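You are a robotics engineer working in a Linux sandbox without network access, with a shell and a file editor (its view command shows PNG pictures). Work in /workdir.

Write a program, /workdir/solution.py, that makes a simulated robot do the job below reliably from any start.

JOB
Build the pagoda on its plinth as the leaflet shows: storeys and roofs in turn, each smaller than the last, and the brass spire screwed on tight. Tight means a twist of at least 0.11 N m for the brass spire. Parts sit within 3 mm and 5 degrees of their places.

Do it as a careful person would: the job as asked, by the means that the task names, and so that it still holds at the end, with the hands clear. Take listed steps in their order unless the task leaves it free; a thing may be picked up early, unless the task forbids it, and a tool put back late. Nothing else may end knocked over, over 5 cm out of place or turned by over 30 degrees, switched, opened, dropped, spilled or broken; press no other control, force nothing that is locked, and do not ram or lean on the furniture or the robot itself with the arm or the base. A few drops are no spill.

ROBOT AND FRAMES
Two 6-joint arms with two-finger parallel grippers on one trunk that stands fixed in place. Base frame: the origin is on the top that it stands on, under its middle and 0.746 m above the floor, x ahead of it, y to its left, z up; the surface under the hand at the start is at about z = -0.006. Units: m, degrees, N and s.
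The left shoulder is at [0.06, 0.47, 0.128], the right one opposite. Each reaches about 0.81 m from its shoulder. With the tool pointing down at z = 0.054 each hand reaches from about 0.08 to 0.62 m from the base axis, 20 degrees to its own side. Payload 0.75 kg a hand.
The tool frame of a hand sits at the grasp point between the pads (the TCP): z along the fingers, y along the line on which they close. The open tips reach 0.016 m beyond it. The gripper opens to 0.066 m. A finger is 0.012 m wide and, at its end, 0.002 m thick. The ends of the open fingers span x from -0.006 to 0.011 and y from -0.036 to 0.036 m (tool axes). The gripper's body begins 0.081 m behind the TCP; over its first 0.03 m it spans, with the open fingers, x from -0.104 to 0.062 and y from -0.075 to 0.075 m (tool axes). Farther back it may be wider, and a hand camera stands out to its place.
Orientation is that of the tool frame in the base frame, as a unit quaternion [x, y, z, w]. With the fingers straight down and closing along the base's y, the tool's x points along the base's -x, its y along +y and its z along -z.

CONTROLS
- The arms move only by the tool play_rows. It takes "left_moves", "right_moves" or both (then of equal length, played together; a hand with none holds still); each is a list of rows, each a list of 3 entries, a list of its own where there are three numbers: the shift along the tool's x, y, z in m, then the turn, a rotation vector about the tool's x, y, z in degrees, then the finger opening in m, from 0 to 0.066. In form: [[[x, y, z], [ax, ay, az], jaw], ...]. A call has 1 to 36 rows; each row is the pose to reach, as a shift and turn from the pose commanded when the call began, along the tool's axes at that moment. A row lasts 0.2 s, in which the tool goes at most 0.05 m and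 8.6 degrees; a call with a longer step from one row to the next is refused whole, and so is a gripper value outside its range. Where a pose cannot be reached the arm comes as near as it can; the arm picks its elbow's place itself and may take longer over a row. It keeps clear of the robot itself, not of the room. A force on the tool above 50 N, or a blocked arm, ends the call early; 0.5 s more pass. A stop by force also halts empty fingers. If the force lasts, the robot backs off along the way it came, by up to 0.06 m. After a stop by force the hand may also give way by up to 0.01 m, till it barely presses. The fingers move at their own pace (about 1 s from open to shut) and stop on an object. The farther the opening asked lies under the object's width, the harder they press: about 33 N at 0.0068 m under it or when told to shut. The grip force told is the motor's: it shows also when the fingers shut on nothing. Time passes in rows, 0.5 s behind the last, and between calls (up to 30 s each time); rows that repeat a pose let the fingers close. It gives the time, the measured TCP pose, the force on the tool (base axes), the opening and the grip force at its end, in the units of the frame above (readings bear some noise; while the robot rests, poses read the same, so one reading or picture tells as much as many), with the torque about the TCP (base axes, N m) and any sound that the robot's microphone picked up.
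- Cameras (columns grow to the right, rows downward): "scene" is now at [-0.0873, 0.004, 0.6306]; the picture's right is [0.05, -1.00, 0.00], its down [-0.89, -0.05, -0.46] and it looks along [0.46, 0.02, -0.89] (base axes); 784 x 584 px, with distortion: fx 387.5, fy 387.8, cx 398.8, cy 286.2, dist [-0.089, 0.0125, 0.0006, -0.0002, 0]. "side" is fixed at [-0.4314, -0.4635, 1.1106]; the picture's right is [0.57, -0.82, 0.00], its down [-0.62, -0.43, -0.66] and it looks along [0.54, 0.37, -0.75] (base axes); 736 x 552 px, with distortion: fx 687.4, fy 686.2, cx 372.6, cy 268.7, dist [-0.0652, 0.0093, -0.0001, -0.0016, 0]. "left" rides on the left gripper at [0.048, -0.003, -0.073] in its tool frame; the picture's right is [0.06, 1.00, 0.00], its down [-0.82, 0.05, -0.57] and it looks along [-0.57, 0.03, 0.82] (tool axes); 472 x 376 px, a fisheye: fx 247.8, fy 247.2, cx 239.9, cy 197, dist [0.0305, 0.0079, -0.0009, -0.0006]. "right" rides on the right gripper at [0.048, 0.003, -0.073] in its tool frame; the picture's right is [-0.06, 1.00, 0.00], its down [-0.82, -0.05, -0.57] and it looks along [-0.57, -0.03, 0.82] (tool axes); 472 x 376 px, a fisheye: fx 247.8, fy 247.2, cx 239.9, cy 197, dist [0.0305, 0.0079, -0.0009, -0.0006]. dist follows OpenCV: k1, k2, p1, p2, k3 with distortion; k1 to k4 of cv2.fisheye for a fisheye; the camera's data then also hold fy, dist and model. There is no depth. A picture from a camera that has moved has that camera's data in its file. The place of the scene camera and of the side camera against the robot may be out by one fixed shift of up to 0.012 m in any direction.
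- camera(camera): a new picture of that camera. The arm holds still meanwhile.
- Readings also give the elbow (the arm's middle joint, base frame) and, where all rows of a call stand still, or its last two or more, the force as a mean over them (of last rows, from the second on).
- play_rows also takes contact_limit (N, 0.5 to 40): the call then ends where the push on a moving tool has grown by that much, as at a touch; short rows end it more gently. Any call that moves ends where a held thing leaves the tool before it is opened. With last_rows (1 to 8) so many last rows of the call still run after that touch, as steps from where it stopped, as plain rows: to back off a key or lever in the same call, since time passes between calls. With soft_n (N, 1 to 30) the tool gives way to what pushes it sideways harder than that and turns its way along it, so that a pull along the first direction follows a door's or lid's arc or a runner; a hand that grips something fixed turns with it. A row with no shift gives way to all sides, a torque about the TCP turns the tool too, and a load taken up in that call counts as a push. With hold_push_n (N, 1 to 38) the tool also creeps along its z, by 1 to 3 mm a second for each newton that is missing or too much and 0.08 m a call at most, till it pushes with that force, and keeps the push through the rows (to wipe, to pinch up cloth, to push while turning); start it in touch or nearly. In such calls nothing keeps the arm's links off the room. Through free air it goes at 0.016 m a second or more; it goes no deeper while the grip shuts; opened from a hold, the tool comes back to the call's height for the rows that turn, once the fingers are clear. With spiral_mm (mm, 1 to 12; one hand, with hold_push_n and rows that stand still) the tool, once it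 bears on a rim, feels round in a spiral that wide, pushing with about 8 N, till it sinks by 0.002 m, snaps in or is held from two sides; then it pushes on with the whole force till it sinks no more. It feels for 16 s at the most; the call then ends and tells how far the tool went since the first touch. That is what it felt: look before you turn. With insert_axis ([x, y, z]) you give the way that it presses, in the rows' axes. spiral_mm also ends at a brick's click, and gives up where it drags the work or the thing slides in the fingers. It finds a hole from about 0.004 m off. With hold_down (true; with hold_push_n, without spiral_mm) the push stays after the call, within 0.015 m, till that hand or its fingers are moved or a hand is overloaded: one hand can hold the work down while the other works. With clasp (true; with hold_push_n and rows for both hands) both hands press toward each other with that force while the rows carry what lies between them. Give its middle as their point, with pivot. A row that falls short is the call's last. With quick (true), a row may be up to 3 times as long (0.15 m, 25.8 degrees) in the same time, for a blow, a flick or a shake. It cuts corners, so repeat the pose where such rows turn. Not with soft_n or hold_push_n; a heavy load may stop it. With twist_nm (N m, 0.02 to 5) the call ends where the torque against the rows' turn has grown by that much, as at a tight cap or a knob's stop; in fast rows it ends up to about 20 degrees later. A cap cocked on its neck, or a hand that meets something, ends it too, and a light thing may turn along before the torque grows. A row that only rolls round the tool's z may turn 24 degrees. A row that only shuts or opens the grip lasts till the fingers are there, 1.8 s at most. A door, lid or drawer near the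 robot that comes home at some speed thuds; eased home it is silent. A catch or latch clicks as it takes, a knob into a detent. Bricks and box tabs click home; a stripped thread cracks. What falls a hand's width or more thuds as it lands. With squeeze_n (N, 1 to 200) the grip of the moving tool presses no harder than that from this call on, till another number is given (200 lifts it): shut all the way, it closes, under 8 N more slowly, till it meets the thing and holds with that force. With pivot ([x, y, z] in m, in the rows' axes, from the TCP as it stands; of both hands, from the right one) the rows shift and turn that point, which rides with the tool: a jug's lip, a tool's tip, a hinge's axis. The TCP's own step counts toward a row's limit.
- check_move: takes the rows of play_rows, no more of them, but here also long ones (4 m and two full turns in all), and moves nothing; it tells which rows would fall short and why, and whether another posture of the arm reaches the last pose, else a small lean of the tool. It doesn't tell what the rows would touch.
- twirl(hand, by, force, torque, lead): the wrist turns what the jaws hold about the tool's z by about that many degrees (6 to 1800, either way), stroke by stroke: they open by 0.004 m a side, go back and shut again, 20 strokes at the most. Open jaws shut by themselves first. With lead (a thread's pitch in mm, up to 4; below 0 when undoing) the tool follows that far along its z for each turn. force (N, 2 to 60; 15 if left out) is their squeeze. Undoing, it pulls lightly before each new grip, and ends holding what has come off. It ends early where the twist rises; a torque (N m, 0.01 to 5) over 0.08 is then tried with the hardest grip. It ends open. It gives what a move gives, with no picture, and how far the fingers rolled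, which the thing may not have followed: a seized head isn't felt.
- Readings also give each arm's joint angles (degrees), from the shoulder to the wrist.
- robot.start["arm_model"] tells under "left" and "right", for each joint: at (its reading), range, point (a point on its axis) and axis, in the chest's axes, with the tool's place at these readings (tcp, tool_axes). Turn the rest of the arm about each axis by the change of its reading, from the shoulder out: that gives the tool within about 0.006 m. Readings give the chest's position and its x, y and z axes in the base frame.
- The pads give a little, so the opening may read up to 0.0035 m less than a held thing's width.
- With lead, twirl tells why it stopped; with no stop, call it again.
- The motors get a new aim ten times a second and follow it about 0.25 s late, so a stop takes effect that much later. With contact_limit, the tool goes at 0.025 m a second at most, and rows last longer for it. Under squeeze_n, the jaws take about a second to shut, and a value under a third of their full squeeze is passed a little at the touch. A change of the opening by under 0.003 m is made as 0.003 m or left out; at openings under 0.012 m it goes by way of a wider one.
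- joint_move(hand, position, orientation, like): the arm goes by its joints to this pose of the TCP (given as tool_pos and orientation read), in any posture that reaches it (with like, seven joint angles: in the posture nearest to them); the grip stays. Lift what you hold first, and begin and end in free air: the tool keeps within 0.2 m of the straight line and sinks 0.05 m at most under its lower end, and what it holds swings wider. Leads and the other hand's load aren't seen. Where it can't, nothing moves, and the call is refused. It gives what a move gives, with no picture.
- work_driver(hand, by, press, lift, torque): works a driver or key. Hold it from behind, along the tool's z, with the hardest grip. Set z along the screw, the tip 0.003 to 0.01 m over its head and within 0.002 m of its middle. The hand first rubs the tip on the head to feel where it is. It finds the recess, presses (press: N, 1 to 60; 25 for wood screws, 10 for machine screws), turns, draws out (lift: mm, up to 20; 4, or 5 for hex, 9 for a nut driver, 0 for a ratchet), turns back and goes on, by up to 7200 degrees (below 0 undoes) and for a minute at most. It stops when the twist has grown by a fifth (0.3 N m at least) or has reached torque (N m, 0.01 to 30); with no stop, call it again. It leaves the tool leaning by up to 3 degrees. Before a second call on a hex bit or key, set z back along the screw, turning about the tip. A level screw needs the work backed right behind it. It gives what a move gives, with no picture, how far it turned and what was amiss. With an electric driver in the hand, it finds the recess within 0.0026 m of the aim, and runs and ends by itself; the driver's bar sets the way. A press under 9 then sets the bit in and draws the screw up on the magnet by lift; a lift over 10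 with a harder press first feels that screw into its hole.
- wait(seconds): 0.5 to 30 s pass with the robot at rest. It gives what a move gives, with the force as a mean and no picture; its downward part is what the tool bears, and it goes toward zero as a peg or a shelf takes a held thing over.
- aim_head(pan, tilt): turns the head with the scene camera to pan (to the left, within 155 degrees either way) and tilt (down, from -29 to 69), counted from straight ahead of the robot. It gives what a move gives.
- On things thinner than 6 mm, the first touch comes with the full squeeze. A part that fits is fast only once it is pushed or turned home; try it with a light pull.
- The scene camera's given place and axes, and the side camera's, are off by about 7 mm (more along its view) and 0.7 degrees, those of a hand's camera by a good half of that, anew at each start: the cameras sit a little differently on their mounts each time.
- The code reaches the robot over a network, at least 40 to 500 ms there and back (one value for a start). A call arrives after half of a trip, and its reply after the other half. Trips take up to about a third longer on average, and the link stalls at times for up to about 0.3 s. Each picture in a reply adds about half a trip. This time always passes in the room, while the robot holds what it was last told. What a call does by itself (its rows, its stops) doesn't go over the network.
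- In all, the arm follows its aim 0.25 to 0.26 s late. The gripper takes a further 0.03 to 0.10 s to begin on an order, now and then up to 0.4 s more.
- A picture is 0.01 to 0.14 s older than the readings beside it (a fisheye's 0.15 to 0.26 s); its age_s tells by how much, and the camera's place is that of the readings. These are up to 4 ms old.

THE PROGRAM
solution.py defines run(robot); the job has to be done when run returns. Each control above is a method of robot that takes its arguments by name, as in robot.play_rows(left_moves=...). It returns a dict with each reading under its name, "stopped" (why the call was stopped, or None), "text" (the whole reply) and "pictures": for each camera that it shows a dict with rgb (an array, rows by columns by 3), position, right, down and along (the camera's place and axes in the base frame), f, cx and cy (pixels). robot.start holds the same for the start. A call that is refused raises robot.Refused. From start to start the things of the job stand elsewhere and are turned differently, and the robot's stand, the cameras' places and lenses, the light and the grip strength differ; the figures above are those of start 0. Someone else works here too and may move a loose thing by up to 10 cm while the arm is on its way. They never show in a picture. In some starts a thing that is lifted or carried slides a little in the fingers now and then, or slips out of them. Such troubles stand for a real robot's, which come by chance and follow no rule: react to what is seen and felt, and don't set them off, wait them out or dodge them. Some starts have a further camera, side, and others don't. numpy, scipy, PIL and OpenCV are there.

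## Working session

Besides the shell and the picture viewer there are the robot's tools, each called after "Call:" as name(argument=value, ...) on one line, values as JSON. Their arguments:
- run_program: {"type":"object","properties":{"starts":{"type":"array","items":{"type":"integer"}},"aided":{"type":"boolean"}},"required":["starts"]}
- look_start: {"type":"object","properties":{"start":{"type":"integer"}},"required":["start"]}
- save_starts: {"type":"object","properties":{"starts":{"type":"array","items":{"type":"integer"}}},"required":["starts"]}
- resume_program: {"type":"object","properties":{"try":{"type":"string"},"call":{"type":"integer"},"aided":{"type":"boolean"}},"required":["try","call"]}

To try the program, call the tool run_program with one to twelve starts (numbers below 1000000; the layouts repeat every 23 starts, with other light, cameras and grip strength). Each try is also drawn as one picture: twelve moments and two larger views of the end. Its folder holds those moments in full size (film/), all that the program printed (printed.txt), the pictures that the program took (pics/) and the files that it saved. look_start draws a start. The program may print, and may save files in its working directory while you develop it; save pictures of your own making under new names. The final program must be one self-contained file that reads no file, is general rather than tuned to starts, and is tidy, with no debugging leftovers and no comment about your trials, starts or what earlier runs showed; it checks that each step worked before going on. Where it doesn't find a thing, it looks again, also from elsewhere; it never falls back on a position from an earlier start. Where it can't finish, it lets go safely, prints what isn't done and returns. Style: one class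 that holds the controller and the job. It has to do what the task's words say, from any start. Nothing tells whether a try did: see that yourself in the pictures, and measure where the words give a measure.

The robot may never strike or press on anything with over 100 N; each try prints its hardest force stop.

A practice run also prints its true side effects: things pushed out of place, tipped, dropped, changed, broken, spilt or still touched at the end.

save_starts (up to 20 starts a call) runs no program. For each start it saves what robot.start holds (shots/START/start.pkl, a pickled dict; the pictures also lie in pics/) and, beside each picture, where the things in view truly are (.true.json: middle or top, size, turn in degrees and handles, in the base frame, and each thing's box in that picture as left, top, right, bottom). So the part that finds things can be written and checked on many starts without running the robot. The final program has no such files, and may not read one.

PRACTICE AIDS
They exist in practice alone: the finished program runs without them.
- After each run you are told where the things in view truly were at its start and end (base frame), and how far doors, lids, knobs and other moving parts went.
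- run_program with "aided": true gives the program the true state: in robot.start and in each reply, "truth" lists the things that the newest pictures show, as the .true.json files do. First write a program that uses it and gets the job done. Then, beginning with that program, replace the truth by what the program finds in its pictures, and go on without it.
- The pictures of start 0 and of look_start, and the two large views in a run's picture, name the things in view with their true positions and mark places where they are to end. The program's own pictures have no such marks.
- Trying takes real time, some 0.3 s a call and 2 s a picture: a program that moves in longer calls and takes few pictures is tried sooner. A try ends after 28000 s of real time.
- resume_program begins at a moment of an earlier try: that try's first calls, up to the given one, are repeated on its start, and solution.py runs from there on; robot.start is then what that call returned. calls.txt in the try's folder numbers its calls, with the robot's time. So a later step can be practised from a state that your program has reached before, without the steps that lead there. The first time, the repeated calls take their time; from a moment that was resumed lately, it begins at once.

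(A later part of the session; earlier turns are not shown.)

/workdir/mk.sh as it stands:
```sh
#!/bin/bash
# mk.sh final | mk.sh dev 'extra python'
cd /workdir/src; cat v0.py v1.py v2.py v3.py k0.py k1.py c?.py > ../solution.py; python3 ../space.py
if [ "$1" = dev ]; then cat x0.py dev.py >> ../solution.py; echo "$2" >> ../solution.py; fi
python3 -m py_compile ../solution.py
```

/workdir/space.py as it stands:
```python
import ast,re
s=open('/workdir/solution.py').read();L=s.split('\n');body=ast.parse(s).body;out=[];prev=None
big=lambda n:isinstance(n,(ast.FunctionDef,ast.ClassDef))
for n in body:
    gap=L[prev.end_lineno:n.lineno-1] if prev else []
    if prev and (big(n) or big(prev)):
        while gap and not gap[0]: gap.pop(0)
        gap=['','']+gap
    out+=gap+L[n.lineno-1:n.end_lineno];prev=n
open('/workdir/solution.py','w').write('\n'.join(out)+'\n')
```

Call:
run_program(starts=[242,243,244,245,246,247,248,249,250,251,252,1013], aided=false)

```text
start 242: the program ran to its end; ended at 1158 s after 633 calls; force stops 0; side effects: none; picture: runs/044_start242/film.png
truly, at the start (base frame, m): pagoda plinth middle [0.205, -0.015, 0.014], turned -65.0 degrees; largest pagoda storey middle [0.066, -0.284, 0.013], turned -126.0 degrees; largest pagoda roof middle [0.432, 0.299, 0.012], turned -70.0 degrees; second largest pagoda storey middle [0.231, 0.195, 0.013], turned 64.0 degrees; second largest pagoda roof middle [0.246, -0.484, 0.012], turned -77.0 degrees; second smallest pagoda storey middle [0.37, -0.278, 0.013], turned 164.0 degrees; second smallest pagoda roof middle [0.35, 0.131, 0.012], turned 154.0 degrees; smallest pagoda storey middle [0.177, 0.276, 0.013], turned 164.0 degrees; smallest pagoda roof middle [0.118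, -0.161, 0.012], turned -25.0 degrees; brass spire middle [0.34, -0.188, 0.001], turned 125.0 degrees; pagoda leaflet middle [0.665, -0.01, 0.126], turned -99.0 degrees
truly, at the end (base frame, m): pagoda plinth middle [0.205, -0.018, 0.014], turned -74.0 degrees; largest pagoda storey middle [0.205, -0.018, 0.044], turned -76.0 degrees; largest pagoda roof middle [0.205, -0.018, 0.073], turned -75.0 degrees; second largest pagoda storey middle [0.205, -0.019, 0.102], turned 16.0 degrees; second largest pagoda roof middle [0.205, -0.019, 0.131], turned 15.0 degrees; second smallest pagoda storey middle [0.205, -0.019, 0.16], turned -165.0 degrees; second smallest pagoda roof middle [0.204, -0.019, 0.189], turned 106.0 degrees; smallest pagoda storey middle [0.205, -0.019, 0.218], turned 106.0 degrees; smallest pagoda roof middle [0.205, -0.019, 0.246], turned 106.0 degrees; brass spire middle [0.205, -0.019, 0.284], turned -96.0 degrees; notebook middle [0.529, -0.69, 0.0], turned -107.0 degrees
The pagoda is built; the twist on the spire read 0.57 N m.

start 243: the program ran to its end; ended at 1218 s after 553 calls; force stops 0; side effects: none; picture: runs/044_start243/film.png
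truly, at the start (base frame, m): pagoda plinth middle [0.202, 0.022, 0.015], turned 22.0 degrees; largest pagoda storey middle [0.38, -0.189, 0.015], turned -156.0 degrees; largest pagoda roof middle [0.436, 0.045, 0.014], turned 91.0 degrees; second largest pagoda storey middle [0.372, 0.289, 0.015], turned -69.0 degrees; second largest pagoda roof middle [0.255, -0.302, 0.014], turned -175.0 degrees; second smallest pagoda storey middle [0.117, -0.213, 0.015], turned -173.0 degrees; second smallest pagoda roof middle [0.419, 0.472, 0.014], turned 76.0 degrees; smallest pagoda storey middle [0.342, 0.142, 0.015], turned 25.0 degrees; smallest pagoda roof middle [0.006, -0.165, 0.013], turned 78.0 degrees; brass spire middle [0.106, -0.304, 0.003], turned 17.0 degrees; pagoda leaflet middle [0.638, -0.007, 0.128], turned -98.0 degrees
truly, at the end (base frame, m): pagoda plinth middle [0.201, 0.023, 0.015], turned 14.0 degrees; largest pagoda storey middle [0.201, 0.024, 0.046], turned -77.0 degrees; largest pagoda roof middle [0.201, 0.024, 0.075], turned 106.0 degrees; second largest pagoda storey middle [0.201, 0.024, 0.104], turned -75.0 degrees; second largest pagoda roof middle [0.201, 0.023, 0.133], turned -75.0 degrees; second smallest pagoda storey middle [0.2, 0.023, 0.162], turned -166.0 degrees; second smallest pagoda roof middle [0.2, 0.023, 0.191], turned 14.0 degrees; smallest pagoda storey middle [0.2, 0.023, 0.22], turned 104.0 degrees; smallest pagoda roof middle [0.201, 0.024, 0.248], turned 14.0 degrees; brass spire middle [0.201, 0.024, 0.286], turned -111.0 degrees; notebook middle [0.474, -0.623, 0.001], turned -111.0 degrees
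Trouble: the spire needs another grip
The pagoda is built; the twist on the spire read 0.34 N m.

start 244: the program ran to its end; ended at 1298 s after 667 calls; force stops 0; side effects: none; picture: runs/044_start244/film.png
truly, at the start (base frame, m): pagoda plinth middle [0.252, -0.008, 0.02], turned 94.0 degrees; largest pagoda storey middle [0.148, -0.252, 0.02], turned -54.0 degrees; largest pagoda roof middle [0.41, 0.347, 0.019], turned 83.0 degrees; second largest pagoda storey middle [0.173, 0.346, 0.02], turned 84.0 degrees; second largest pagoda roof middle [0.485, -0.06, 0.019], turned -154.0 degrees; second smallest pagoda storey middle [0.272, -0.22, 0.02], turned 117.0 degrees; second smallest pagoda roof middle [0.481, 0.181, 0.019], turned 173.0 degrees; smallest pagoda storey middle [0.329, 0.22, 0.02], turned -25.0 degrees; smallest pagoda roof middle [0.493, -0.416, 0.018], turned 103.0 degrees; brass spire middle [0.357, -0.264, 0.008], turned 120.0 degrees; pagoda leaflet middle [0.722, 0.074, 0.132], turned -85.0 degrees
truly, at the end (base frame, m): pagoda plinth middle [0.252, -0.007, 0.02], turned 84.0 degrees; largest pagoda storey middle [0.252, -0.007, 0.051], turned -5.0 degrees; largest pagoda roof middle [0.252, -0.007, 0.08], turned -4.0 degrees; second largest pagoda storey middle [0.252, -0.007, 0.109], turned 175.0 degrees; second largest pagoda roof middle [0.252, -0.007, 0.137], turned -96.0 degrees; second smallest pagoda storey middle [0.252, -0.006, 0.166], turned 173.0 degrees; second smallest pagoda roof middle [0.252, -0.006, 0.195], turned 83.0 degrees; smallest pagoda storey middle [0.252, -0.006, 0.224], turned -7.0 degrees; smallest pagoda roof middle [0.252, -0.006, 0.253], turned 175.0 degrees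; brass spire middle [0.252, -0.006, 0.29], turned -103.0 degrees
The pagoda is built; the twist on the spire read 0.37 N m.

start 245: the program ran to its end; ended at 1349 s after 726 calls; force stops 0; side effects: none; picture: runs/044_start245/film.png
truly, at the start (base frame, m): pagoda plinth middle [0.299, 0.005, 0.02], turned -21.0 degrees; largest pagoda storey middle [0.222, -0.209, 0.02], turned -54.0 degrees; largest pagoda roof middle [0.41, 0.347, 0.019], turned -49.0 degrees; second largest pagoda storey middle [0.108, 0.305, 0.02], turned 57.0 degrees; second largest pagoda roof middle [0.366, -0.196, 0.019], turned 127.0 degrees; second smallest pagoda storey middle [0.106, -0.091, 0.02], turned 21.0 degrees; second smallest pagoda roof middle [0.384, 0.154, 0.019], turned -11.0 degrees; smallest pagoda storey middle [0.12, 0.021, 0.02], turned 14.0 degrees; smallest pagoda roof middle [0.123, -0.308, 0.018], turned -115.0 degrees; brass spire middle [-0.048, -0.215, 0.008], turned -143.0 degrees; pagoda leaflet middle [0.625, -0.095, 0.133], turned -92.0 degrees
truly, at the end (base frame, m): pagoda plinth middle [0.305, -0.001, 0.02], turned -24.0 degrees; largest pagoda storey middle [0.305, -0.001, 0.051], turned -25.0 degrees; largest pagoda roof middle [0.305, -0.001, 0.08], turned -25.0 degrees; second largest pagoda storey middle [0.305, -0.001, 0.109], turned 155.0 degrees; second largest pagoda roof middle [0.305, -0.001, 0.138], turned 155.0 degrees; second smallest pagoda storey middle [0.304, -0.001, 0.167], turned -23.0 degrees; second smallest pagoda roof middle [0.304, -0.002, 0.196], turned 67.0 degrees; smallest pagoda storey middle [0.305, -0.002, 0.225], turned 157.0 degrees; smallest pagoda roof middle [0.304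, -0.002, 0.253], turned -23.0 degrees; brass spire middle [0.304, -0.002, 0.291], turned -118.0 degrees; notebook middle [0.542, -0.65, 0.006], turned -103.0 degrees
The pagoda is built; the twist on the spire read 0.28 N m.

start 246: the program ran to its end; ended at 1019 s after 587 calls; force stops 0; side effects: none; picture: runs/044_start246/film.png
truly, at the start (base frame, m): pagoda plinth middle [0.192, -0.07, 0.014], turned 96.0 degrees; largest pagoda storey middle [0.166, -0.216, 0.013], turned 131.0 degrees; largest pagoda roof middle [0.296, 0.311, 0.012], turned -178.0 degrees; second largest pagoda storey middle [0.04, 0.123, 0.013], turned -28.0 degrees; second largest pagoda roof middle [0.395, -0.106, 0.012], turned 76.0 degrees; second smallest pagoda storey middle [0.414, -0.44, 0.013], turned -94.0 degrees; second smallest pagoda roof middle [0.364, 0.063, 0.012], turned 109.0 degrees; smallest pagoda storey middle [0.263, -0.181, 0.013], turned 45.0 degrees; smallest pagoda roof middle [0.389, -0.333, 0.012], turned 41.0 degrees; brass spire middle [0.526, -0.101, 0.001], turned 59.0 degrees; pagoda leaflet middle [0.689, -0.099, 0.126], turned -77.0 degrees
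truly, at the end (base frame, m): pagoda plinth middle [0.19, -0.067, 0.014], turned 84.0 degrees; largest pagoda storey middle [0.19, -0.067, 0.044], turned 175.0 degrees; largest pagoda roof middle [0.189, -0.067, 0.073], turned 84.0 degrees; second largest pagoda storey middle [0.189, -0.068, 0.102], turned -6.0 degrees; second largest pagoda roof middle [0.189, -0.068, 0.131], turned 85.0 degrees; second smallest pagoda storey middle [0.189, -0.068, 0.16], turned -6.0 degrees; second smallest pagoda roof middle [0.189, -0.067, 0.189], turned 84.0 degrees; smallest pagoda storey middle [0.189, -0.067, 0.218], turned -5.0 degrees; smallest pagoda roof middle [0.189, -0.067, 0.247], turned 86.0 degrees; brass spire middle [0.189, -0.067, 0.284], turned 163.0 degrees; pen pot middle [0.596, 0.605, 0.042], turned -78.0 degrees
The pagoda is built; the twist on the spire read 0.34 N m.

start 247: the program ran to its end; ended at 1317 s after 699 calls; force stops 0; side effects: none; picture: runs/044_start247/film.png
truly, at the start (base frame, m): pagoda plinth middle [0.341, -0.059, 0.018], turned -6.0 degrees; largest pagoda storey middle [0.027, -0.184, 0.017], turned 7.0 degrees; largest pagoda roof middle [0.327, 0.463, 0.016], turned 6.0 degrees; second largest pagoda storey middle [0.212, 0.24, 0.017], turned 25.0 degrees; second largest pagoda roof middle [0.25, -0.239, 0.016], turned -98.0 degrees; second smallest pagoda storey middle [0.069, -0.303, 0.017], turned 148.0 degrees; second smallest pagoda roof middle [0.305, 0.105, 0.016], turned -75.0 degrees; smallest pagoda storey middle [0.162, 0.014, 0.017], turned -124.0 degrees; smallest pagoda roof middle [0.219, -0.385, 0.016], turned 165.0 degrees; brass spire middle [0.13, -0.091, 0.005],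 turned 90.0 degrees; pagoda leaflet middle [0.583, -0.033, 0.13], turned -76.0 degrees
truly, at the end (base frame, m): pagoda plinth middle [0.342, -0.053, 0.018], turned -12.0 degrees; largest pagoda storey middle [0.342, -0.053, 0.048], turned -10.0 degrees; largest pagoda roof middle [0.342, -0.053, 0.077], turned -13.0 degrees; second largest pagoda storey middle [0.341, -0.053, 0.106], turned -103.0 degrees; second largest pagoda roof middle [0.341, -0.053, 0.135], turned -102.0 degrees; second smallest pagoda storey middle [0.341, -0.053, 0.164], turned 169.0 degrees; second smallest pagoda roof middle [0.341, -0.053, 0.193], turned -11.0 degrees; smallest pagoda storey middle [0.341, -0.053, 0.222], turned -102.0 degrees; smallest pagoda roof middle [0.342, -0.053, 0.251], turned 79.0 degrees; brass spire middle [0.342, -0.053, 0.288], turned -35.0 degrees; notebook middle [0.606, -0.583, 0.004], turned -97.0 degrees
The pagoda is built; the twist on the spire read 0.32 N m.

start 248: the program ran to its end; ended at 1022 s after 585 calls; force stops 0; side effects: none; picture: runs/044_start248/film.png
truly, at the start (base frame, m): pagoda plinth middle [0.246, 0.021, 0.012], turned 45.0 degrees; largest pagoda storey middle [0.243, -0.39, 0.012], turned 63.0 degrees; largest pagoda roof middle [0.428, 0.367, 0.011], turned 60.0 degrees; second largest pagoda storey middle [0.211, 0.29, 0.012], turned -169.0 degrees; second largest pagoda roof middle [0.456, -0.25, 0.011], turned 171.0 degrees; second smallest pagoda storey middle [0.094, -0.154, 0.012], turned 171.0 degrees; second smallest pagoda roof middle [0.44, 0.202, 0.011], turned -30.0 degrees; smallest pagoda storey middle [0.41, 0.089, 0.012], turned 144.0 degrees; smallest pagoda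 roof middle [0.337, -0.242, 0.01], turned -96.0 degrees; brass spire middle [0.274, -0.316, 0.0], turned 167.0 degrees; pagoda leaflet middle [0.654, 0.049, 0.125], turned -100.0 degrees
truly, at the end (base frame, m): pagoda plinth middle [0.246, 0.021, 0.012], turned 45.0 degrees; largest pagoda storey middle [0.246, 0.021, 0.043], turned 44.0 degrees; largest pagoda roof middle [0.246, 0.021, 0.072], turned 44.0 degrees; second largest pagoda storey middle [0.246, 0.021, 0.101], turned -135.0 degrees; second largest pagoda roof middle [0.246, 0.021, 0.13], turned -135.0 degrees; second smallest pagoda storey middle [0.246, 0.021, 0.159], turned -137.0 degrees; second smallest pagoda roof middle [0.246, 0.021, 0.188], turned -47.0 degrees; smallest pagoda storey middle [0.246, 0.021, 0.217], turned -136.0 degrees; smallest pagoda roof middle [0.246, 0.021, 0.245], turned -45.0 degrees; brass spire middle [0.246, 0.021, 0.283], turned -143.0 degrees
Trouble: the spire needs another grip
The pagoda is built; the twist on the spire read 0.32 N m.

start 249: the program ran to its end; ended at 1191 s after 657 calls; force stops 0; side effects: none; picture: runs/044_start249/film.png
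truly, at the start (base frame, m): pagoda plinth middle [0.252, 0.069, 0.02], turned -107.0 degrees; largest pagoda storey middle [0.096, -0.142, 0.02], turned 45.0 degrees; largest pagoda roof middle [0.34, 0.413, 0.019], turned 1.0 degrees; second largest pagoda storey middle [0.084, 0.167, 0.02], turned -167.0 degrees; second largest pagoda roof middle [0.387, -0.128, 0.019], turned -153.0 degrees; second smallest pagoda storey middle [0.587, -0.198, 0.02], turned -118.0 degrees; second smallest pagoda roof middle [0.406, 0.26, 0.019], turned 71.0 degrees; smallest pagoda storey middle [0.383, 0.054, 0.02], turned 153.0 degrees; smallest pagoda roof middle [0.277, -0.281, 0.018], turned 116.0 degrees; brass spire middle [0.38, -0.278, 0.008], turned 135.0 degrees; pagoda leaflet middle [0.644, 0.143, 0.132], turned -83.0 degrees
truly, at the end (base frame, m): pagoda plinth middle [0.252, 0.069, 0.02], turned -107.0 degrees; largest pagoda storey middle [0.252, 0.069, 0.051], turned 73.0 degrees; largest pagoda roof middle [0.251, 0.07, 0.08], turned -107.0 degrees; second largest pagoda storey middle [0.251, 0.07, 0.109], turned 163.0 degrees; second largest pagoda roof middle [0.251, 0.07, 0.138], turned -108.0 degrees; second smallest pagoda storey middle [0.251, 0.07, 0.167], turned -107.0 degrees; second smallest pagoda roof middle [0.251, 0.07, 0.196], turned -17.0 degrees; smallest pagoda storey middle [0.251, 0.069, 0.225], turned -16.0 degrees; smallest pagoda roof middle [0.251, 0.069, 0.253], turned 74.0 degrees; brass spire middle [0.251, 0.069, 0.29], turned -118.0 degrees
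Trouble: the left arm stopped short: stopped in row 5 (left hand): the held thing left the tool; the commanded pose is now the measured one
Trouble: the right arm stopped short: stopped in row 5 (right hand): the held thing left the tool; the commanded pose is now the measured one
The pagoda is built; the twist on the spire read 0.35 N m.

start 250: the program ran to its end; ended at 1061 s after 607 calls; force stops 0; side effects: none; picture: runs/044_start250/film.png
truly, at the start (base frame, m): pagoda plinth middle [0.187, 0.004, 0.02], turned -112.0 degrees; largest pagoda storey middle [0.298, -0.24, 0.02], turned -168.0 degrees; largest pagoda roof middle [0.383, 0.404, 0.019], turned 158.0 degrees; second largest pagoda storey middle [0.35, 0.049, 0.02], turned -82.0 degrees; second largest pagoda roof middle [0.147, -0.179, 0.019], turned -71.0 degrees; second smallest pagoda storey middle [0.269, -0.369, 0.02], turned -161.0 degrees; second smallest pagoda roof middle [0.224, 0.209, 0.019], turned 61.0 degrees; smallest pagoda storey middle [0.19, 0.353, 0.02], turned -148.0 degrees; smallest pagoda roof middle [0.379, -0.053, 0.018], turned -87.0 degrees; brass spire middle [0.343, -0.153, 0.008], turned -98.0 degrees; pagoda leaflet middle [0.6, 0.035, 0.132], turned -83.0 degrees
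truly, at the end (base frame, m): pagoda plinth middle [0.187, 0.004, 0.02], turned -112.0 degrees; largest pagoda storey middle [0.186, 0.004, 0.051], turned -112.0 degrees; largest pagoda roof middle [0.186, 0.004, 0.08], turned 67.0 degrees; second largest pagoda storey middle [0.186, 0.004, 0.109], turned -23.0 degrees; second largest pagoda roof middle [0.186, 0.004, 0.138], turned -112.0 degrees; second smallest pagoda storey middle [0.186, 0.003, 0.167], turned -111.0 degrees; second smallest pagoda roof middle [0.186, 0.003, 0.196], turned -21.0 degrees; smallest pagoda storey middle [0.186, 0.003, 0.225], turned 68.0 degrees; smallest pagoda roof middle [0.185, 0.003, 0.253], turned -112.0 degrees; brass spire middle [0.185, 0.003, 0.29], turned -144.0 degrees; pen pot middle [0.522, 0.7, 0.049], turned -79.0 degrees
The pagoda is built; the twist on the spire read 0.38 N m.

start 251: the program ran to its end; ended at 1819 s after 941 calls; force stops 0; side effects: none; picture: runs/044_start251/film.png
truly, at the start (base frame, m): pagoda plinth middle [0.424, -0.065, 0.013], turned -172.0 degrees; largest pagoda storey middle [0.172, -0.307, 0.012], turned -50.0 degrees; largest pagoda roof middle [0.422, 0.371, 0.011], turned 168.0 degrees; second largest pagoda storey middle [0.174, 0.244, 0.012], turned -113.0 degrees; second largest pagoda roof middle [0.397, 0.158, 0.011], turned -101.0 degrees; second smallest pagoda storey middle [0.271, 0.015, 0.012], turned -153.0 degrees; second smallest pagoda roof middle [0.252, 0.437, 0.011], turned 36.0 degrees; smallest pagoda storey middle [0.268, 0.084, 0.012], turned -88.0 degrees; smallest pagoda roof middle [0.393, -0.246, 0.011], turned -70.0 degrees; brass spire middle [0.608, -0.154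, 0.0], turned 117.0 degrees; pagoda leaflet middle [0.7, 0.126, 0.125], turned -90.0 degrees
truly, at the end (base frame, m): pagoda plinth middle [0.422, -0.061, 0.013], turned -176.0 degrees; largest pagoda storey middle [0.422, -0.061, 0.043], turned -86.0 degrees; largest pagoda roof middle [0.422, -0.061, 0.072], turned -177.0 degrees; second largest pagoda storey middle [0.422, -0.061, 0.101], turned -176.0 degrees; second largest pagoda roof middle [0.422, -0.06, 0.13], turned -85.0 degrees; second smallest pagoda storey middle [0.422, -0.06, 0.159], turned 6.0 degrees; second smallest pagoda roof middle [0.422, -0.061, 0.188], turned 7.0 degrees; smallest pagoda storey middle [0.422, -0.061, 0.217], turned -84.0 degrees; smallest pagoda roof middle [0.422, -0.061, 0.245], turned -175.0 degrees; brass spire middle [0.422, -0.061, 0.283], turned -95.0 degrees
Trouble: the storey 3 does not go onto its peg
Trouble: the spire needs another grip
The pagoda is built; the twist on the spire read 0.36 N m.

start 252: the program ran to its end; ended at 1493 s after 680 calls; force stops 0; side effects: none; picture: runs/044_start252/film.png
truly, at the start (base frame, m): pagoda plinth middle [0.4, -0.074, 0.016], turned 143.0 degrees; largest pagoda storey middle [0.525, 0.07, 0.015], turned 89.0 degrees; largest pagoda roof middle [0.334, 0.473, 0.014], turned -119.0 degrees; second largest pagoda storey middle [0.198, 0.307, 0.015], turned -107.0 degrees; second largest pagoda roof middle [0.197, -0.268, 0.014], turned 126.0 degrees; second smallest pagoda storey middle [0.403, -0.324, 0.015], turned -31.0 degrees; second smallest pagoda roof middle [0.324, 0.21, 0.014], turned 4.0 degrees; smallest pagoda storey middle [0.435, 0.093, 0.015], turned 89.0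 degrees; smallest pagoda roof middle [0.54, -0.24, 0.014], turned 131.0 degrees; brass spire middle [0.291, 0.075, 0.003], turned 136.0 degrees; pagoda leaflet middle [0.681, 0.166, 0.128], turned -80.0 degrees
truly, at the end (base frame, m): pagoda plinth middle [0.402, -0.075, 0.016], turned 141.0 degrees; largest pagoda storey middle [0.402, -0.075, 0.046], turned 52.0 degrees; largest pagoda roof middle [0.401, -0.075, 0.075], turned 140.0 degrees; second largest pagoda storey middle [0.401, -0.076, 0.104], turned 140.0 degrees; second largest pagoda roof middle [0.401, -0.075, 0.133], turned 140.0 degrees; second smallest pagoda storey middle [0.401, -0.075, 0.162], turned -40.0 degrees; second smallest pagoda roof middle [0.401, -0.075, 0.191], turned 50.0 degrees; smallest pagoda storey middle [0.401, -0.075, 0.22], turned 52.0 degrees; smallest pagoda roof middle [0.402, -0.075, 0.249], turned 142.0 degrees; brass spire middle [0.402, -0.075, 0.286], turned -115.0 degrees
The pagoda is built; the twist on the spire read 0.32 N m.

start 1013: the program ran to its end; ended at 1066 s after 620 calls; force stops 0; side effects: none; picture: runs/044_start1013/film.png
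truly, at the start (base frame, m): pagoda plinth middle [0.228, -0.285, 0.02], turned -70.0 degrees; largest pagoda storey middle [0.445, -0.05, 0.02], turned -166.0 degrees; largest pagoda roof middle [0.207, 0.282, 0.019], turned 10.0 degrees; second largest pagoda storey middle [0.243, 0.123, 0.02], turned -128.0 degrees; second largest pagoda roof middle [0.37, -0.253, 0.019], turned -72.0 degrees; second smallest pagoda storey middle [0.426, -0.355, 0.02], turned -97.0 degrees; second smallest pagoda roof middle [0.293, -0.011, 0.019], turned -155.0 degrees; smallest pagoda storey middle [0.252, -0.164, 0.02], turned 149.0 degrees; smallest pagoda roof middle [0.628, -0.427, 0.018], turned 7.0 degrees; brass spire middle [0.191, -0.066, 0.008], turned -89.0 degrees; pen pot middle [0.546, 0.598, 0.049], turned -75.0 degrees
truly, at the end (base frame, m): pagoda plinth middle [0.232, -0.278, 0.02], turned -74.0 degrees; largest pagoda storey middle [0.232, -0.279, 0.051], turned -162.0 degrees; largest pagoda roof middle [0.232, -0.279, 0.08], turned 16.0 degrees; second largest pagoda storey middle [0.232, -0.279, 0.109], turned -164.0 degrees; second largest pagoda roof middle [0.231, -0.279, 0.138], turned 17.0 degrees; second smallest pagoda storey middle [0.231, -0.279, 0.167], turned -73.0 degrees; second smallest pagoda roof middle [0.232, -0.279, 0.196], turned -164.0 degrees; smallest pagoda storey middle [0.232, -0.279, 0.225], turned -163.0 degrees; smallest pagoda roof middle [0.232, -0.279, 0.253], turned 17.0 degrees; brass spire middle [0.232, -0.279, 0.29], turned 149.0 degrees; pen pot middle [0.546, 0.598, 0.049], turned -75.0 degrees
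Trouble: the left arm stopped short: stopped in row 5 (left hand): the held thing left the tool; the commanded pose is now the measured one
Trouble: the right arm stopped short: stopped in row 6 (right hand): the held thing left the tool; the commanded pose is now the measured one
The pagoda is built; the twist on the spire read 0.50 N m.
```

Call:
run_program(starts=[50012,61237,72451,83666,94880,105101,216315,327530,438744,549959,661173,772388], aided=false)

```text
start 50012: the program ran to its end; ended at 1261 s after 631 calls; force stops 0; side effects: none; picture: runs/045_start50012/film.png
truly, at the start (base frame, m): pagoda plinth middle [0.22, -0.012, 0.014], turned 2.0 degrees; largest pagoda storey middle [0.32, -0.474, 0.014], turned -112.0 degrees; largest pagoda roof middle [0.455, 0.303, 0.013], turned 121.0 degrees; second largest pagoda storey middle [0.427, 0.05, 0.014], turned -28.0 degrees; second largest pagoda roof middle [0.493, -0.114, 0.013], turned 119.0 degrees; second smallest pagoda storey middle [0.497, -0.402, 0.014], turned -90.0 degrees; second smallest pagoda roof middle [0.138, 0.266, 0.013], turned -120.0 degrees; smallest pagoda storey middle [0.247, -0.188, 0.014], turned 103.0 degrees; smallest pagoda roof middle [0.341, -0.309, 0.012], turned 4.0 degrees; brass spire middle [0.192, -0.288, 0.002], turned 162.0 degrees; pagoda leaflet middle [0.692, 0.037, 0.126], turned -81.0 degrees
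truly, at the end (base frame, m): pagoda plinth middle [0.219, -0.011, 0.014], turned -3.0 degrees; largest pagoda storey middle [0.219, -0.011, 0.045], turned -4.0 degrees; largest pagoda roof middle [0.218, -0.011, 0.074], turned 86.0 degrees; second largest pagoda storey middle [0.218, -0.012, 0.103], turned -94.0 degrees; second largest pagoda roof middle [0.218, -0.012, 0.132], turned 177.0 degrees; second smallest pagoda storey middle [0.218, -0.012, 0.16], turned -3.0 degrees; second smallest pagoda roof middle [0.218, -0.012, 0.189], turned 177.0 degrees; smallest pagoda storey middle [0.219, -0.012, 0.218], turned 87.0 degrees; smallest pagoda roof middle [0.219, -0.011, 0.247], turned -3.0 degrees; brass spire middle [0.219, -0.011, 0.284], turned -144.0 degrees
The pagoda is built; the twist on the spire read 0.49 N m.

start 61237: the program ran to its end; ended at 1222 s after 613 calls; force stops 0; side effects: none; picture: runs/045_start61237/film.png
truly, at the start (base frame, m): pagoda plinth middle [0.169, 0.128, 0.015], turned -60.0 degrees; largest pagoda storey middle [0.123, -0.148, 0.015], turned -171.0 degrees; largest pagoda roof middle [0.278, 0.355, 0.014], turned 143.0 degrees; second largest pagoda storey middle [-0.037, 0.206, 0.015], turned 36.0 degrees; second largest pagoda roof middle [0.352, 0.05, 0.014], turned -75.0 degrees; second smallest pagoda storey middle [0.263, -0.166, 0.015], turned 88.0 degrees; second smallest pagoda roof middle [0.368, 0.208, 0.014], turned -167.0 degrees; smallest pagoda storey middle [0.022, 0.327, 0.015], turned -100.0 degrees; smallest pagoda roof middle [0.327, -0.39, 0.013], turned 123.0 degrees; brass spire middle [0.513, -0.303, 0.003], turned -115.0 degrees; pagoda leaflet middle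 [0.583, 0.126, 0.127], turned -80.0 degrees
truly, at the end (base frame, m): pagoda plinth middle [0.168, 0.126, 0.015], turned -69.0 degrees; largest pagoda storey middle [0.169, 0.126, 0.046], turned -159.0 degrees; largest pagoda roof middle [0.169, 0.127, 0.075], turned 111.0 degrees; second largest pagoda storey middle [0.168, 0.127, 0.104], turned 111.0 degrees; second largest pagoda roof middle [0.168, 0.127, 0.133], turned -69.0 degrees; second smallest pagoda storey middle [0.168, 0.128, 0.162], turned -160.0 degrees; second smallest pagoda roof middle [0.169, 0.127, 0.191], turned -160.0 degrees; smallest pagoda storey middle [0.169, 0.127, 0.22], turned -160.0 degrees; smallest pagoda roof middle [0.17, 0.127, 0.248], turned 110.0 degrees; brass spire middle [0.17, 0.127, 0.285], turned -82.0 degrees; pen pot middle [0.493, 0.775, 0.044], turned -77.0 degrees
The pagoda is built; the twist on the spire read 0.47 N m.

start 72451: the program ran to its end; ended at 1142 s after 618 calls; force stops 0; side effects: none; picture: runs/045_start72451/film.png
truly, at the start (base frame, m): pagoda plinth middle [0.228, -0.285, 0.02], turned -70.0 degrees; largest pagoda storey middle [0.445, -0.05, 0.02], turned -166.0 degrees; largest pagoda roof middle [0.207, 0.282, 0.019], turned 10.0 degrees; second largest pagoda storey middle [0.243, 0.123, 0.02], turned -128.0 degrees; second largest pagoda roof middle [0.37, -0.253, 0.019], turned -72.0 degrees; second smallest pagoda storey middle [0.426, -0.355, 0.02], turned -97.0 degrees; second smallest pagoda roof middle [0.293, -0.01, 0.019], turned -155.0 degrees; smallest pagoda storey middle [0.252, -0.164, 0.02], turned 149.0 degrees; smallest pagoda roof middle [0.628, -0.426, 0.018], turned 7.0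 degrees; brass spire middle [0.191, -0.067, 0.008], turned -89.0 degrees; pen pot middle [0.545, 0.598, 0.049], turned -75.0 degrees
truly, at the end (base frame, m): pagoda plinth middle [0.233, -0.28, 0.02], turned -70.0 degrees; largest pagoda storey middle [0.233, -0.28, 0.051], turned -158.0 degrees; largest pagoda roof middle [0.233, -0.28, 0.08], turned 19.0 degrees; second largest pagoda storey middle [0.233, -0.28, 0.109], turned -160.0 degrees; second largest pagoda roof middle [0.233, -0.28, 0.138], turned -69.0 degrees; second smallest pagoda storey middle [0.233, -0.28, 0.167], turned -69.0 degrees; second smallest pagoda roof middle [0.233, -0.28, 0.196], turned -160.0 degrees; smallest pagoda storey middle [0.233, -0.279, 0.225], turned -160.0 degrees; smallest pagoda roof middle [0.233, -0.279, 0.253], turned 21.0 degrees; brass spire middle [0.233, -0.279, 0.29], turned -177.0 degrees; pen pot middle [0.545, 0.598, 0.049], turned -75.0 degrees
The pagoda is built; the twist on the spire read 0.32 N m.

start 83666: the program ran to its end; ended at 1350 s after 640 calls; force stops 0; side effects: none; picture: runs/045_start83666/film.png
truly, at the start (base frame, m): pagoda plinth middle [0.299, 0.005, 0.02], turned -21.0 degrees; largest pagoda storey middle [0.222, -0.209, 0.02], turned -54.0 degrees; largest pagoda roof middle [0.41, 0.347, 0.019], turned -49.0 degrees; second largest pagoda storey middle [0.108, 0.305, 0.02], turned 57.0 degrees; second largest pagoda roof middle [0.366, -0.196, 0.019], turned 127.0 degrees; second smallest pagoda storey middle [0.106, -0.091, 0.02], turned 21.0 degrees; second smallest pagoda roof middle [0.384, 0.154, 0.019], turned -11.0 degrees; smallest pagoda storey middle [0.12, 0.021, 0.02],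 turned 14.0 degrees; smallest pagoda roof middle [0.123, -0.308, 0.018], turned -115.0 degrees; brass spire middle [-0.048, -0.215, 0.008], turned -143.0 degrees; pagoda leaflet middle [0.625, -0.095, 0.133], turned -92.0 degrees
truly, at the end (base frame, m): pagoda plinth middle [0.3, 0.005, 0.02], turned -22.0 degrees; largest pagoda storey middle [0.3, 0.004, 0.051], turned -22.0 degrees; largest pagoda roof middle [0.3, 0.004, 0.08], turned -23.0 degrees; second largest pagoda storey middle [0.3, 0.004, 0.109], turned 159.0 degrees; second largest pagoda roof middle [0.3, 0.004, 0.138], turned 159.0 degrees; second smallest pagoda storey middle [0.3, 0.003, 0.167], turned -22.0 degrees; second smallest pagoda roof middle [0.3, 0.003, 0.196], turned 68.0 degrees; smallest pagoda storey middle [0.3, 0.003, 0.225], turned 160.0 degrees; smallest pagoda roof middle [0.3, 0.003, 0.253], turned -21.0 degrees; brass spire middle [0.3, 0.003, 0.291], turned -119.0 degrees; notebook middle [0.542, -0.649, 0.006], turned -103.0 degrees
The pagoda is built; the twist on the spire read 0.33 N m.

start 94880: the program ran to its end; ended at 1208 s after 584 calls; force stops 0; side effects: none; picture: runs/045_start94880/film.png
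truly, at the start (base frame, m): pagoda plinth middle [0.247, 0.043, 0.02], turned 56.0 degrees; largest pagoda storey middle [0.161, -0.183, 0.02], turned 101.0 degrees; largest pagoda roof middle [0.326, 0.318, 0.019], turned -71.0 degrees; second largest pagoda storey middle [0.363, 0.191, 0.02], turned 31.0 degrees; second largest pagoda roof middle [0.402, -0.173, 0.019], turned 42.0 degrees; second smallest pagoda storey middle [0.092, -0.256, 0.02], turned 144.0 degrees; second smallest pagoda roof middle [0.196, 0.208, 0.019], turned 161.0 degrees; smallest pagoda storey middle [0.11, 0.341, 0.02], turned -77.0 degrees; smallest pagoda roof middle [0.434, -0.332, 0.018], turned -144.0 degrees; brass spire middle [0.168, -0.352, 0.008], turned -74.0 degrees; pagoda leaflet middle [0.625, 0.024, 0.132], turned -80.0 degrees
truly, at the end (base frame, m): pagoda plinth middle [0.247, 0.04, 0.02], turned 52.0 degrees; largest pagoda storey middle [0.246, 0.041, 0.051], turned 52.0 degrees; largest pagoda roof middle [0.246, 0.041, 0.08], turned -37.0 degrees; second largest pagoda storey middle [0.246, 0.041, 0.109], turned 53.0 degrees; second largest pagoda roof middle [0.246, 0.041, 0.138], turned 53.0 degrees; second smallest pagoda storey middle [0.246, 0.041, 0.167], turned 51.0 degrees; second smallest pagoda roof middle [0.246, 0.041, 0.196], turned 141.0 degrees; smallest pagoda storey middle [0.246, 0.04, 0.225], turned 52.0 degrees; smallest pagoda roof middle [0.246, 0.04, 0.253], turned -38.0 degrees; brass spire middle [0.246, 0.04, 0.29], turned -92.0 degrees; pen pot middle [0.503, 0.709, 0.049], turned -78.0 degrees
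Trouble: the right arm stopped short: out of reach
The pagoda is built; the twist on the spire read 0.29 N m.

start 105101: the program ran to its end; ended at 889 s after 557 calls; force stops 0; side effects: gr roof3 is still touched; picture: runs/045_start105101/film.png
truly, at the start (base frame, m): pagoda plinth middle [0.252, -0.008, 0.02], turned 94.0 degrees; largest pagoda storey middle [0.148, -0.252, 0.02], turned -54.0 degrees; largest pagoda roof middle [0.41, 0.347, 0.019], turned 83.0 degrees; second largest pagoda storey middle [0.173, 0.346, 0.02], turned 84.0 degrees; second largest pagoda roof middle [0.485, -0.06, 0.019], turned -154.0 degrees; second smallest pagoda storey middle [0.272, -0.22, 0.02], turned 117.0 degrees; second smallest pagoda roof middle [0.481, 0.181, 0.019], turned 173.0 degrees; smallest pagoda storey middle [0.329, 0.22, 0.02], turned -25.0 degrees; smallest pagoda roof middle [0.493, -0.416, 0.018], turned 103.0 degrees; brass spire middle [0.357, -0.264, 0.008], turned 120.0 degrees; pagoda leaflet middle [0.722, 0.074, 0.132], turned -85.0 degrees
truly, at the end (base frame, m): pagoda plinth middle [0.252, -0.008, 0.02], turned 94.0 degrees; largest pagoda storey middle [0.251, -0.008, 0.051], turned 4.0 degrees; largest pagoda roof middle [0.251, -0.008, 0.08], turned 3.0 degrees; second largest pagoda storey middle [0.251, -0.007, 0.109], turned 93.0 degrees; second largest pagoda roof middle [0.251, -0.007, 0.138], turned -87.0 degrees; second smallest pagoda storey middle [0.252, -0.007, 0.167], turned -177.0 degrees; second smallest pagoda roof middle [0.261, -0.004, 0.282], turned 98.0 degrees; smallest pagoda storey middle [0.329, 0.22, 0.02], turned -25.0 degrees; smallest pagoda roof middle [0.493,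 -0.416, 0.018], turned 103.0 degrees; brass spire middle [0.357, -0.264, 0.008], turned 120.0 degrees
Trouble: the fingers met the storey 2
Trouble: cannot line the storey 2 up
Trouble: the left arm stopped short: out of reach
  r = _umath_linalg.det(a, signature=signature)
Trouble: SVD did not converge
Trouble: SVD did not converge
Trouble: SVD did not converge
Trouble: SVD did not converge
Trouble: SVD did not converge
Trouble: SVD did not converge
Trouble: SVD did not converge
Trouble: SVD did not converge
Trouble: SVD did not converge
Trouble: SVD did not converge
Trouble: SVD did not converge
Trouble: SVD did not converge
Trouble: SVD did not converge
Trouble: SVD did not converge
Trouble: SVD did not converge
Not done: the roof 3 is not set, the storey 4 is not set, the roof 4 is not set, the spire is not set, the spire is not tight.

start 216315: the program ran to its end; ended at 800 s after 430 calls; force stops 0; side effects: none; picture: runs/045_start216315/film.png
truly, at the start (base frame, m): pagoda plinth middle [0.163, -0.02, 0.014], turned 166.0 degrees; largest pagoda storey middle [0.06, -0.274, 0.014], turned 168.0 degrees; largest pagoda roof middle [0.477, 0.429, 0.013], turned 164.0 degrees; second largest pagoda storey middle [0.312, 0.31, 0.014], turned 17.0 degrees; second largest pagoda roof middle [0.349, -0.035, 0.013], turned 53.0 degrees; second smallest pagoda storey middle [0.214, -0.262, 0.014], turned 155.0 degrees; second smallest pagoda roof middle [0.227, 0.208, 0.013], turned 72.0 degrees; smallest pagoda storey middle [0.543, 0.29, 0.014], turned 79.0 degrees; smallest pagoda roof middle [0.371, -0.3, 0.012], turned 157.0 degrees; brass spire middle [0.446, -0.126, 0.002], turned -88.0 degrees; pagoda leaflet middle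 [0.631, -0.016, 0.126], turned -106.0 degrees
truly, at the end (base frame, m): pagoda plinth middle [0.163, -0.02, 0.014], turned 166.0 degrees; largest pagoda storey middle [0.163, -0.02, 0.045], turned 166.0 degrees; largest pagoda roof middle [0.163, -0.02, 0.074], turned 76.0 degrees; second largest pagoda storey middle [0.163, -0.02, 0.103], turned -14.0 degrees; second largest pagoda roof middle [0.163, -0.02, 0.132], turned -13.0 degrees; second smallest pagoda storey middle [0.162, -0.019, 0.161], turned 167.0 degrees; second smallest pagoda roof middle [0.162, -0.019, 0.19], turned -13.0 degrees; smallest pagoda storey middle [0.163, -0.018, 0.219], turned -13.0 degrees; smallest pagoda roof middle [0.163, -0.018, 0.247], turned 167.0 degrees; brass spire middle [0.472, -0.145, 0.002], turned 126.0 degrees; notebook middle [0.521, -0.6, 0.0], turned -107.0 degrees
Trouble: the right arm stopped short: stopped in row 5 (right hand): the held thing left the tool; the commanded pose is now the measured one
Trouble: the spire needs another grip
Trouble: no hand can take the spire
Trouble: the spire needs another grip
Trouble: the fingers met the spire
Trouble: no hand can take the spire
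Trouble: the spire needs another grip
Trouble: no hand can take the spire
Trouble: the spire needs another grip
Trouble: the fingers met the spire
Trouble: no hand can take the spire
Trouble: the spire needs another grip
Trouble: no hand can take the spire
Trouble: the spire needs another grip
Trouble: the fingers met the spire
Trouble: no hand can take the spire
Not done: the spire is not set, the spire is not tight.

start 327530: the program ran to its end; ended at 1298 s after 625 calls; force stops 0; side effects: none; picture: runs/045_start327530/film.png
truly, at the start (base frame, m): pagoda plinth middle [0.22, -0.012, 0.014], turned 2.0 degrees; largest pagoda storey middle [0.32, -0.474, 0.014], turned -112.0 degrees; largest pagoda roof middle [0.455, 0.303, 0.013], turned 121.0 degrees; second largest pagoda storey middle [0.427, 0.05, 0.014], turned -28.0 degrees; second largest pagoda roof middle [0.493, -0.114, 0.013], turned 119.0 degrees; second smallest pagoda storey middle [0.497, -0.402, 0.014], turned -90.0 degrees; second smallest pagoda roof middle [0.138, 0.266, 0.013], turned -120.0 degrees; smallest pagoda storey middle [0.247, -0.188, 0.014], turned 103.0 degrees; smallest pagoda roof middle [0.341, -0.309, 0.012], turned 4.0 degrees; brass spire middle [0.192, -0.288, 0.002], turned 162.0 degrees; pagoda leaflet middle [0.692, 0.037, 0.126], turned -81.0 degrees
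truly, at the end (base frame, m): pagoda plinth middle [0.218, -0.012, 0.014], turned -5.0 degrees; largest pagoda storey middle [0.217, -0.012, 0.045], turned -5.0 degrees; largest pagoda roof middle [0.217, -0.012, 0.074], turned 84.0 degrees; second largest pagoda storey middle [0.217, -0.012, 0.103], turned -96.0 degrees; second largest pagoda roof middle [0.217, -0.012, 0.131], turned 175.0 degrees; second smallest pagoda storey middle [0.216, -0.012, 0.16], turned -5.0 degrees; second smallest pagoda roof middle [0.216, -0.012, 0.189], turned 175.0 degrees; smallest pagoda storey middle [0.217, -0.012, 0.218], turned 85.0 degrees; smallest pagoda roof middle [0.217, -0.012, 0.247], turned -5.0 degrees; brass spire middle [0.217, -0.012, 0.284], turned 176.0 degrees
The pagoda is built; the twist on the spire read 0.40 N m.

start 438744: the program ran to its end; ended at 1120 s after 555 calls; force stops 0; side effects: none; picture: runs/045_start438744/film.png
truly, at the start (base frame, m): pagoda plinth middle [0.252, 0.069, 0.02], turned -107.0 degrees; largest pagoda storey middle [0.096, -0.142, 0.02], turned 45.0 degrees; largest pagoda roof middle [0.34, 0.413, 0.019], turned 1.0 degrees; second largest pagoda storey middle [0.084, 0.167, 0.02], turned -167.0 degrees; second largest pagoda roof middle [0.387, -0.127, 0.019], turned -153.0 degrees; second smallest pagoda storey middle [0.587, -0.197, 0.02], turned -118.0 degrees; second smallest pagoda roof middle [0.406, 0.261, 0.019], turned 71.0 degrees; smallest pagoda storey middle [0.383, 0.054, 0.02], turned 153.0 degrees; smallest pagoda roof middle [0.277, -0.281, 0.018], turned 116.0 degrees; brass spire middle [0.38, -0.278, 0.008], turned 135.0 degrees; pagoda leaflet middle [0.644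, 0.143, 0.132], turned -83.0 degrees
truly, at the end (base frame, m): pagoda plinth middle [0.253, 0.07, 0.02], turned -114.0 degrees; largest pagoda storey middle [0.253, 0.07, 0.051], turned 64.0 degrees; largest pagoda roof middle [0.253, 0.071, 0.08], turned -116.0 degrees; second largest pagoda storey middle [0.253, 0.071, 0.109], turned 155.0 degrees; second largest pagoda roof middle [0.253, 0.071, 0.138], turned -114.0 degrees; second smallest pagoda storey middle [0.253, 0.071, 0.167], turned -114.0 degrees; second smallest pagoda roof middle [0.253, 0.07, 0.196], turned -24.0 degrees; smallest pagoda storey middle [0.253, 0.07, 0.225], turned -24.0 degrees; smallest pagoda roof middle [0.253, 0.07, 0.253], turned 66.0 degrees; brass spire middle [0.253, 0.07, 0.29], turned -140.0 degrees
The pagoda is built; the twist on the spire read 0.53 N m.

start 549959: the program ran to its end; ended at 1104 s after 604 calls; force stops 0; side effects: none; picture: runs/045_start549959/film.png
truly, at the start (base frame, m): pagoda plinth middle [0.337, 0.159, 0.014], turned -169.0 degrees; largest pagoda storey middle [0.272, -0.194, 0.014], turned -86.0 degrees; largest pagoda roof middle [0.308, 0.488, 0.013], turned -11.0 degrees; second largest pagoda storey middle [0.379, 0.317, 0.014], turned -159.0 degrees; second largest pagoda roof middle [0.341, -0.026, 0.013], turned 149.0 degrees; second smallest pagoda storey middle [0.434, -0.145, 0.014], turned -150.0 degrees; second smallest pagoda roof middle [0.137, 0.205, 0.013], turned 160.0 degrees; smallest pagoda storey middle [0.465, 0.406, 0.014], turned -164.0 degrees; smallest pagoda roof middle [0.169, -0.296, 0.012], turned 3.0 degrees; brass spire middle [0.379, -0.291, 0.002], turned -139.0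 degrees; notebook middle [0.665, -0.439, 0.0], turned -96.0 degrees
truly, at the end (base frame, m): pagoda plinth middle [0.337, 0.16, 0.014], turned -174.0 degrees; largest pagoda storey middle [0.337, 0.16, 0.045], turned 6.0 degrees; largest pagoda roof middle [0.337, 0.161, 0.074], turned -84.0 degrees; second largest pagoda storey middle [0.337, 0.161, 0.103], turned -174.0 degrees; second largest pagoda roof middle [0.337, 0.161, 0.132], turned -174.0 degrees; second smallest pagoda storey middle [0.337, 0.161, 0.161], turned -175.0 degrees; second smallest pagoda roof middle [0.337, 0.161, 0.189], turned 95.0 degrees; smallest pagoda storey middle [0.337, 0.16, 0.218], turned 95.0 degrees; smallest pagoda roof middle [0.337, 0.16, 0.247], turned -85.0 degrees; brass spire middle [0.337, 0.16, 0.284], turned -127.0 degrees
The pagoda is built; the twist on the spire read 0.31 N m.

start 661173: the program ran to its end; ended at 1239 s after 632 calls; force stops 0; side effects: none; picture: runs/045_start661173/film.png
truly, at the start (base frame, m): pagoda plinth middle [0.299, 0.005, 0.02], turned -21.0 degrees; largest pagoda storey middle [0.222, -0.209, 0.02], turned -54.0 degrees; largest pagoda roof middle [0.41, 0.347, 0.019], turned -49.0 degrees; second largest pagoda storey middle [0.108, 0.305, 0.02], turned 57.0 degrees; second largest pagoda roof middle [0.366, -0.196, 0.019], turned 127.0 degrees; second smallest pagoda storey middle [0.106, -0.091, 0.02], turned 21.0 degrees; second smallest pagoda roof middle [0.384, 0.154, 0.019], turned -11.0 degrees; smallest pagoda storey middle [0.12, 0.021, 0.02], turned 14.0 degrees; smallest pagoda roof middle [0.123, -0.308, 0.018], turned -115.0 degrees; brass spire middle [-0.048, -0.215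, 0.008], turned -143.0 degrees; pagoda leaflet middle [0.625, -0.095, 0.133], turned -92.0 degrees
truly, at the end (base frame, m): pagoda plinth middle [0.303, 0.004, 0.02], turned -26.0 degrees; largest pagoda storey middle [0.303, 0.004, 0.051], turned -25.0 degrees; largest pagoda roof middle [0.303, 0.004, 0.08], turned -28.0 degrees; second largest pagoda storey middle [0.303, 0.004, 0.109], turned 152.0 degrees; second largest pagoda roof middle [0.303, 0.005, 0.138], turned 153.0 degrees; second smallest pagoda storey middle [0.304, 0.005, 0.167], turned -28.0 degrees; second smallest pagoda roof middle [0.304, 0.005, 0.196], turned 62.0 degrees; smallest pagoda storey middle [0.304, 0.005, 0.225], turned 154.0 degrees; smallest pagoda roof middle [0.304, 0.005, 0.253], turned -26.0 degrees; brass spire middle [0.304, 0.005, 0.291], turned -123.0 degrees; notebook middle [0.542, -0.649, 0.006], turned -103.0 degrees
The pagoda is built; the twist on the spire read 0.44 N m.

start 772388: the program ran to its end; ended at 1043 s after 580 calls; force stops 0; side effects: none; picture: runs/045_start772388/film.png
truly, at the start (base frame, m): pagoda plinth middle [0.208, -0.058, 0.017], turned -93.0 degrees; largest pagoda storey middle [0.427, -0.508, 0.017], turned -175.0 degrees; largest pagoda roof middle [0.441, 0.303, 0.016], turned 61.0 degrees; second largest pagoda storey middle [0.192, 0.35, 0.017], turned -17.0 degrees; second largest pagoda roof middle [0.423, -0.011, 0.016], turned 31.0 degrees; second smallest pagoda storey middle [0.254, -0.272, 0.017], turned 16.0 degrees; second smallest pagoda roof middle [0.133, 0.087, 0.016], turned 179.0 degrees; smallest pagoda storey middle [0.337, 0.122, 0.017], turned -149.0 degrees; smallest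 pagoda roof middle [0.136, -0.332, 0.015], turned 166.0 degrees; brass spire middle [0.408, -0.181, 0.005], turned -31.0 degrees; pagoda leaflet middle [0.629, -0.132, 0.13], turned -90.0 degrees
truly, at the end (base frame, m): pagoda plinth middle [0.208, -0.058, 0.017], turned -93.0 degrees; largest pagoda storey middle [0.208, -0.058, 0.048], turned -93.0 degrees; largest pagoda roof middle [0.208, -0.059, 0.077], turned -5.0 degrees; second largest pagoda storey middle [0.208, -0.059, 0.106], turned 176.0 degrees; second largest pagoda roof middle [0.208, -0.059, 0.135], turned -4.0 degrees; second smallest pagoda storey middle [0.208, -0.059, 0.164], turned 84.0 degrees; second smallest pagoda roof middle [0.208, -0.059, 0.193], turned -96.0 degrees; smallest pagoda storey middle [0.208, -0.058, 0.222], turned -95.0 degrees; smallest pagoda roof middle [0.208, -0.058, 0.25], turned -95.0 degrees; brass spire middle [0.208, -0.058, 0.288], turned -133.0 degrees; notebook middle [0.57, -0.69, 0.003], turned -101.0 degrees
The pagoda is built; the twist on the spire read 0.40 N m.
```

```bash
cd /workdir && cp -r src src_045 && ./mk.sh dev 'VERBOSE=True' && echo ok; tail -n 30 runs/045_start105101/calls.txt | tr '\n' ';'
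```

```text
ok
528 839.5 s play_rows;529 841.1 s play_rows;530 842.7 s play_rows;531 844.3 s play_rows;532 846.1 s play_rows;533 846.2 s camera;534 848.0 s play_rows;535 849.6 s play_rows;536 849.7 s camera;537 854.3 s play_rows;538 858.4 s play_rows;539 858.5 s camera;540 863.2 s play_rows;541 863.3 s camera;542 865.3 s play_rows;543 867.1 s play_rows;544 869.1 s play_rows;545 871.1 s play_rows;546 873.1 s play_rows;547 875.1 s play_rows;548 875.2 s camera;549 876.7 s play_rows;550 878.3 s play_rows;551 880.0 s play_rows;552 881.6 s play_rows;553 883.2 s play_rows;554 884.8 s play_rows;555 884.9 s camera;556 888.5 s play_rows;557 889.4 s joint_move;
```

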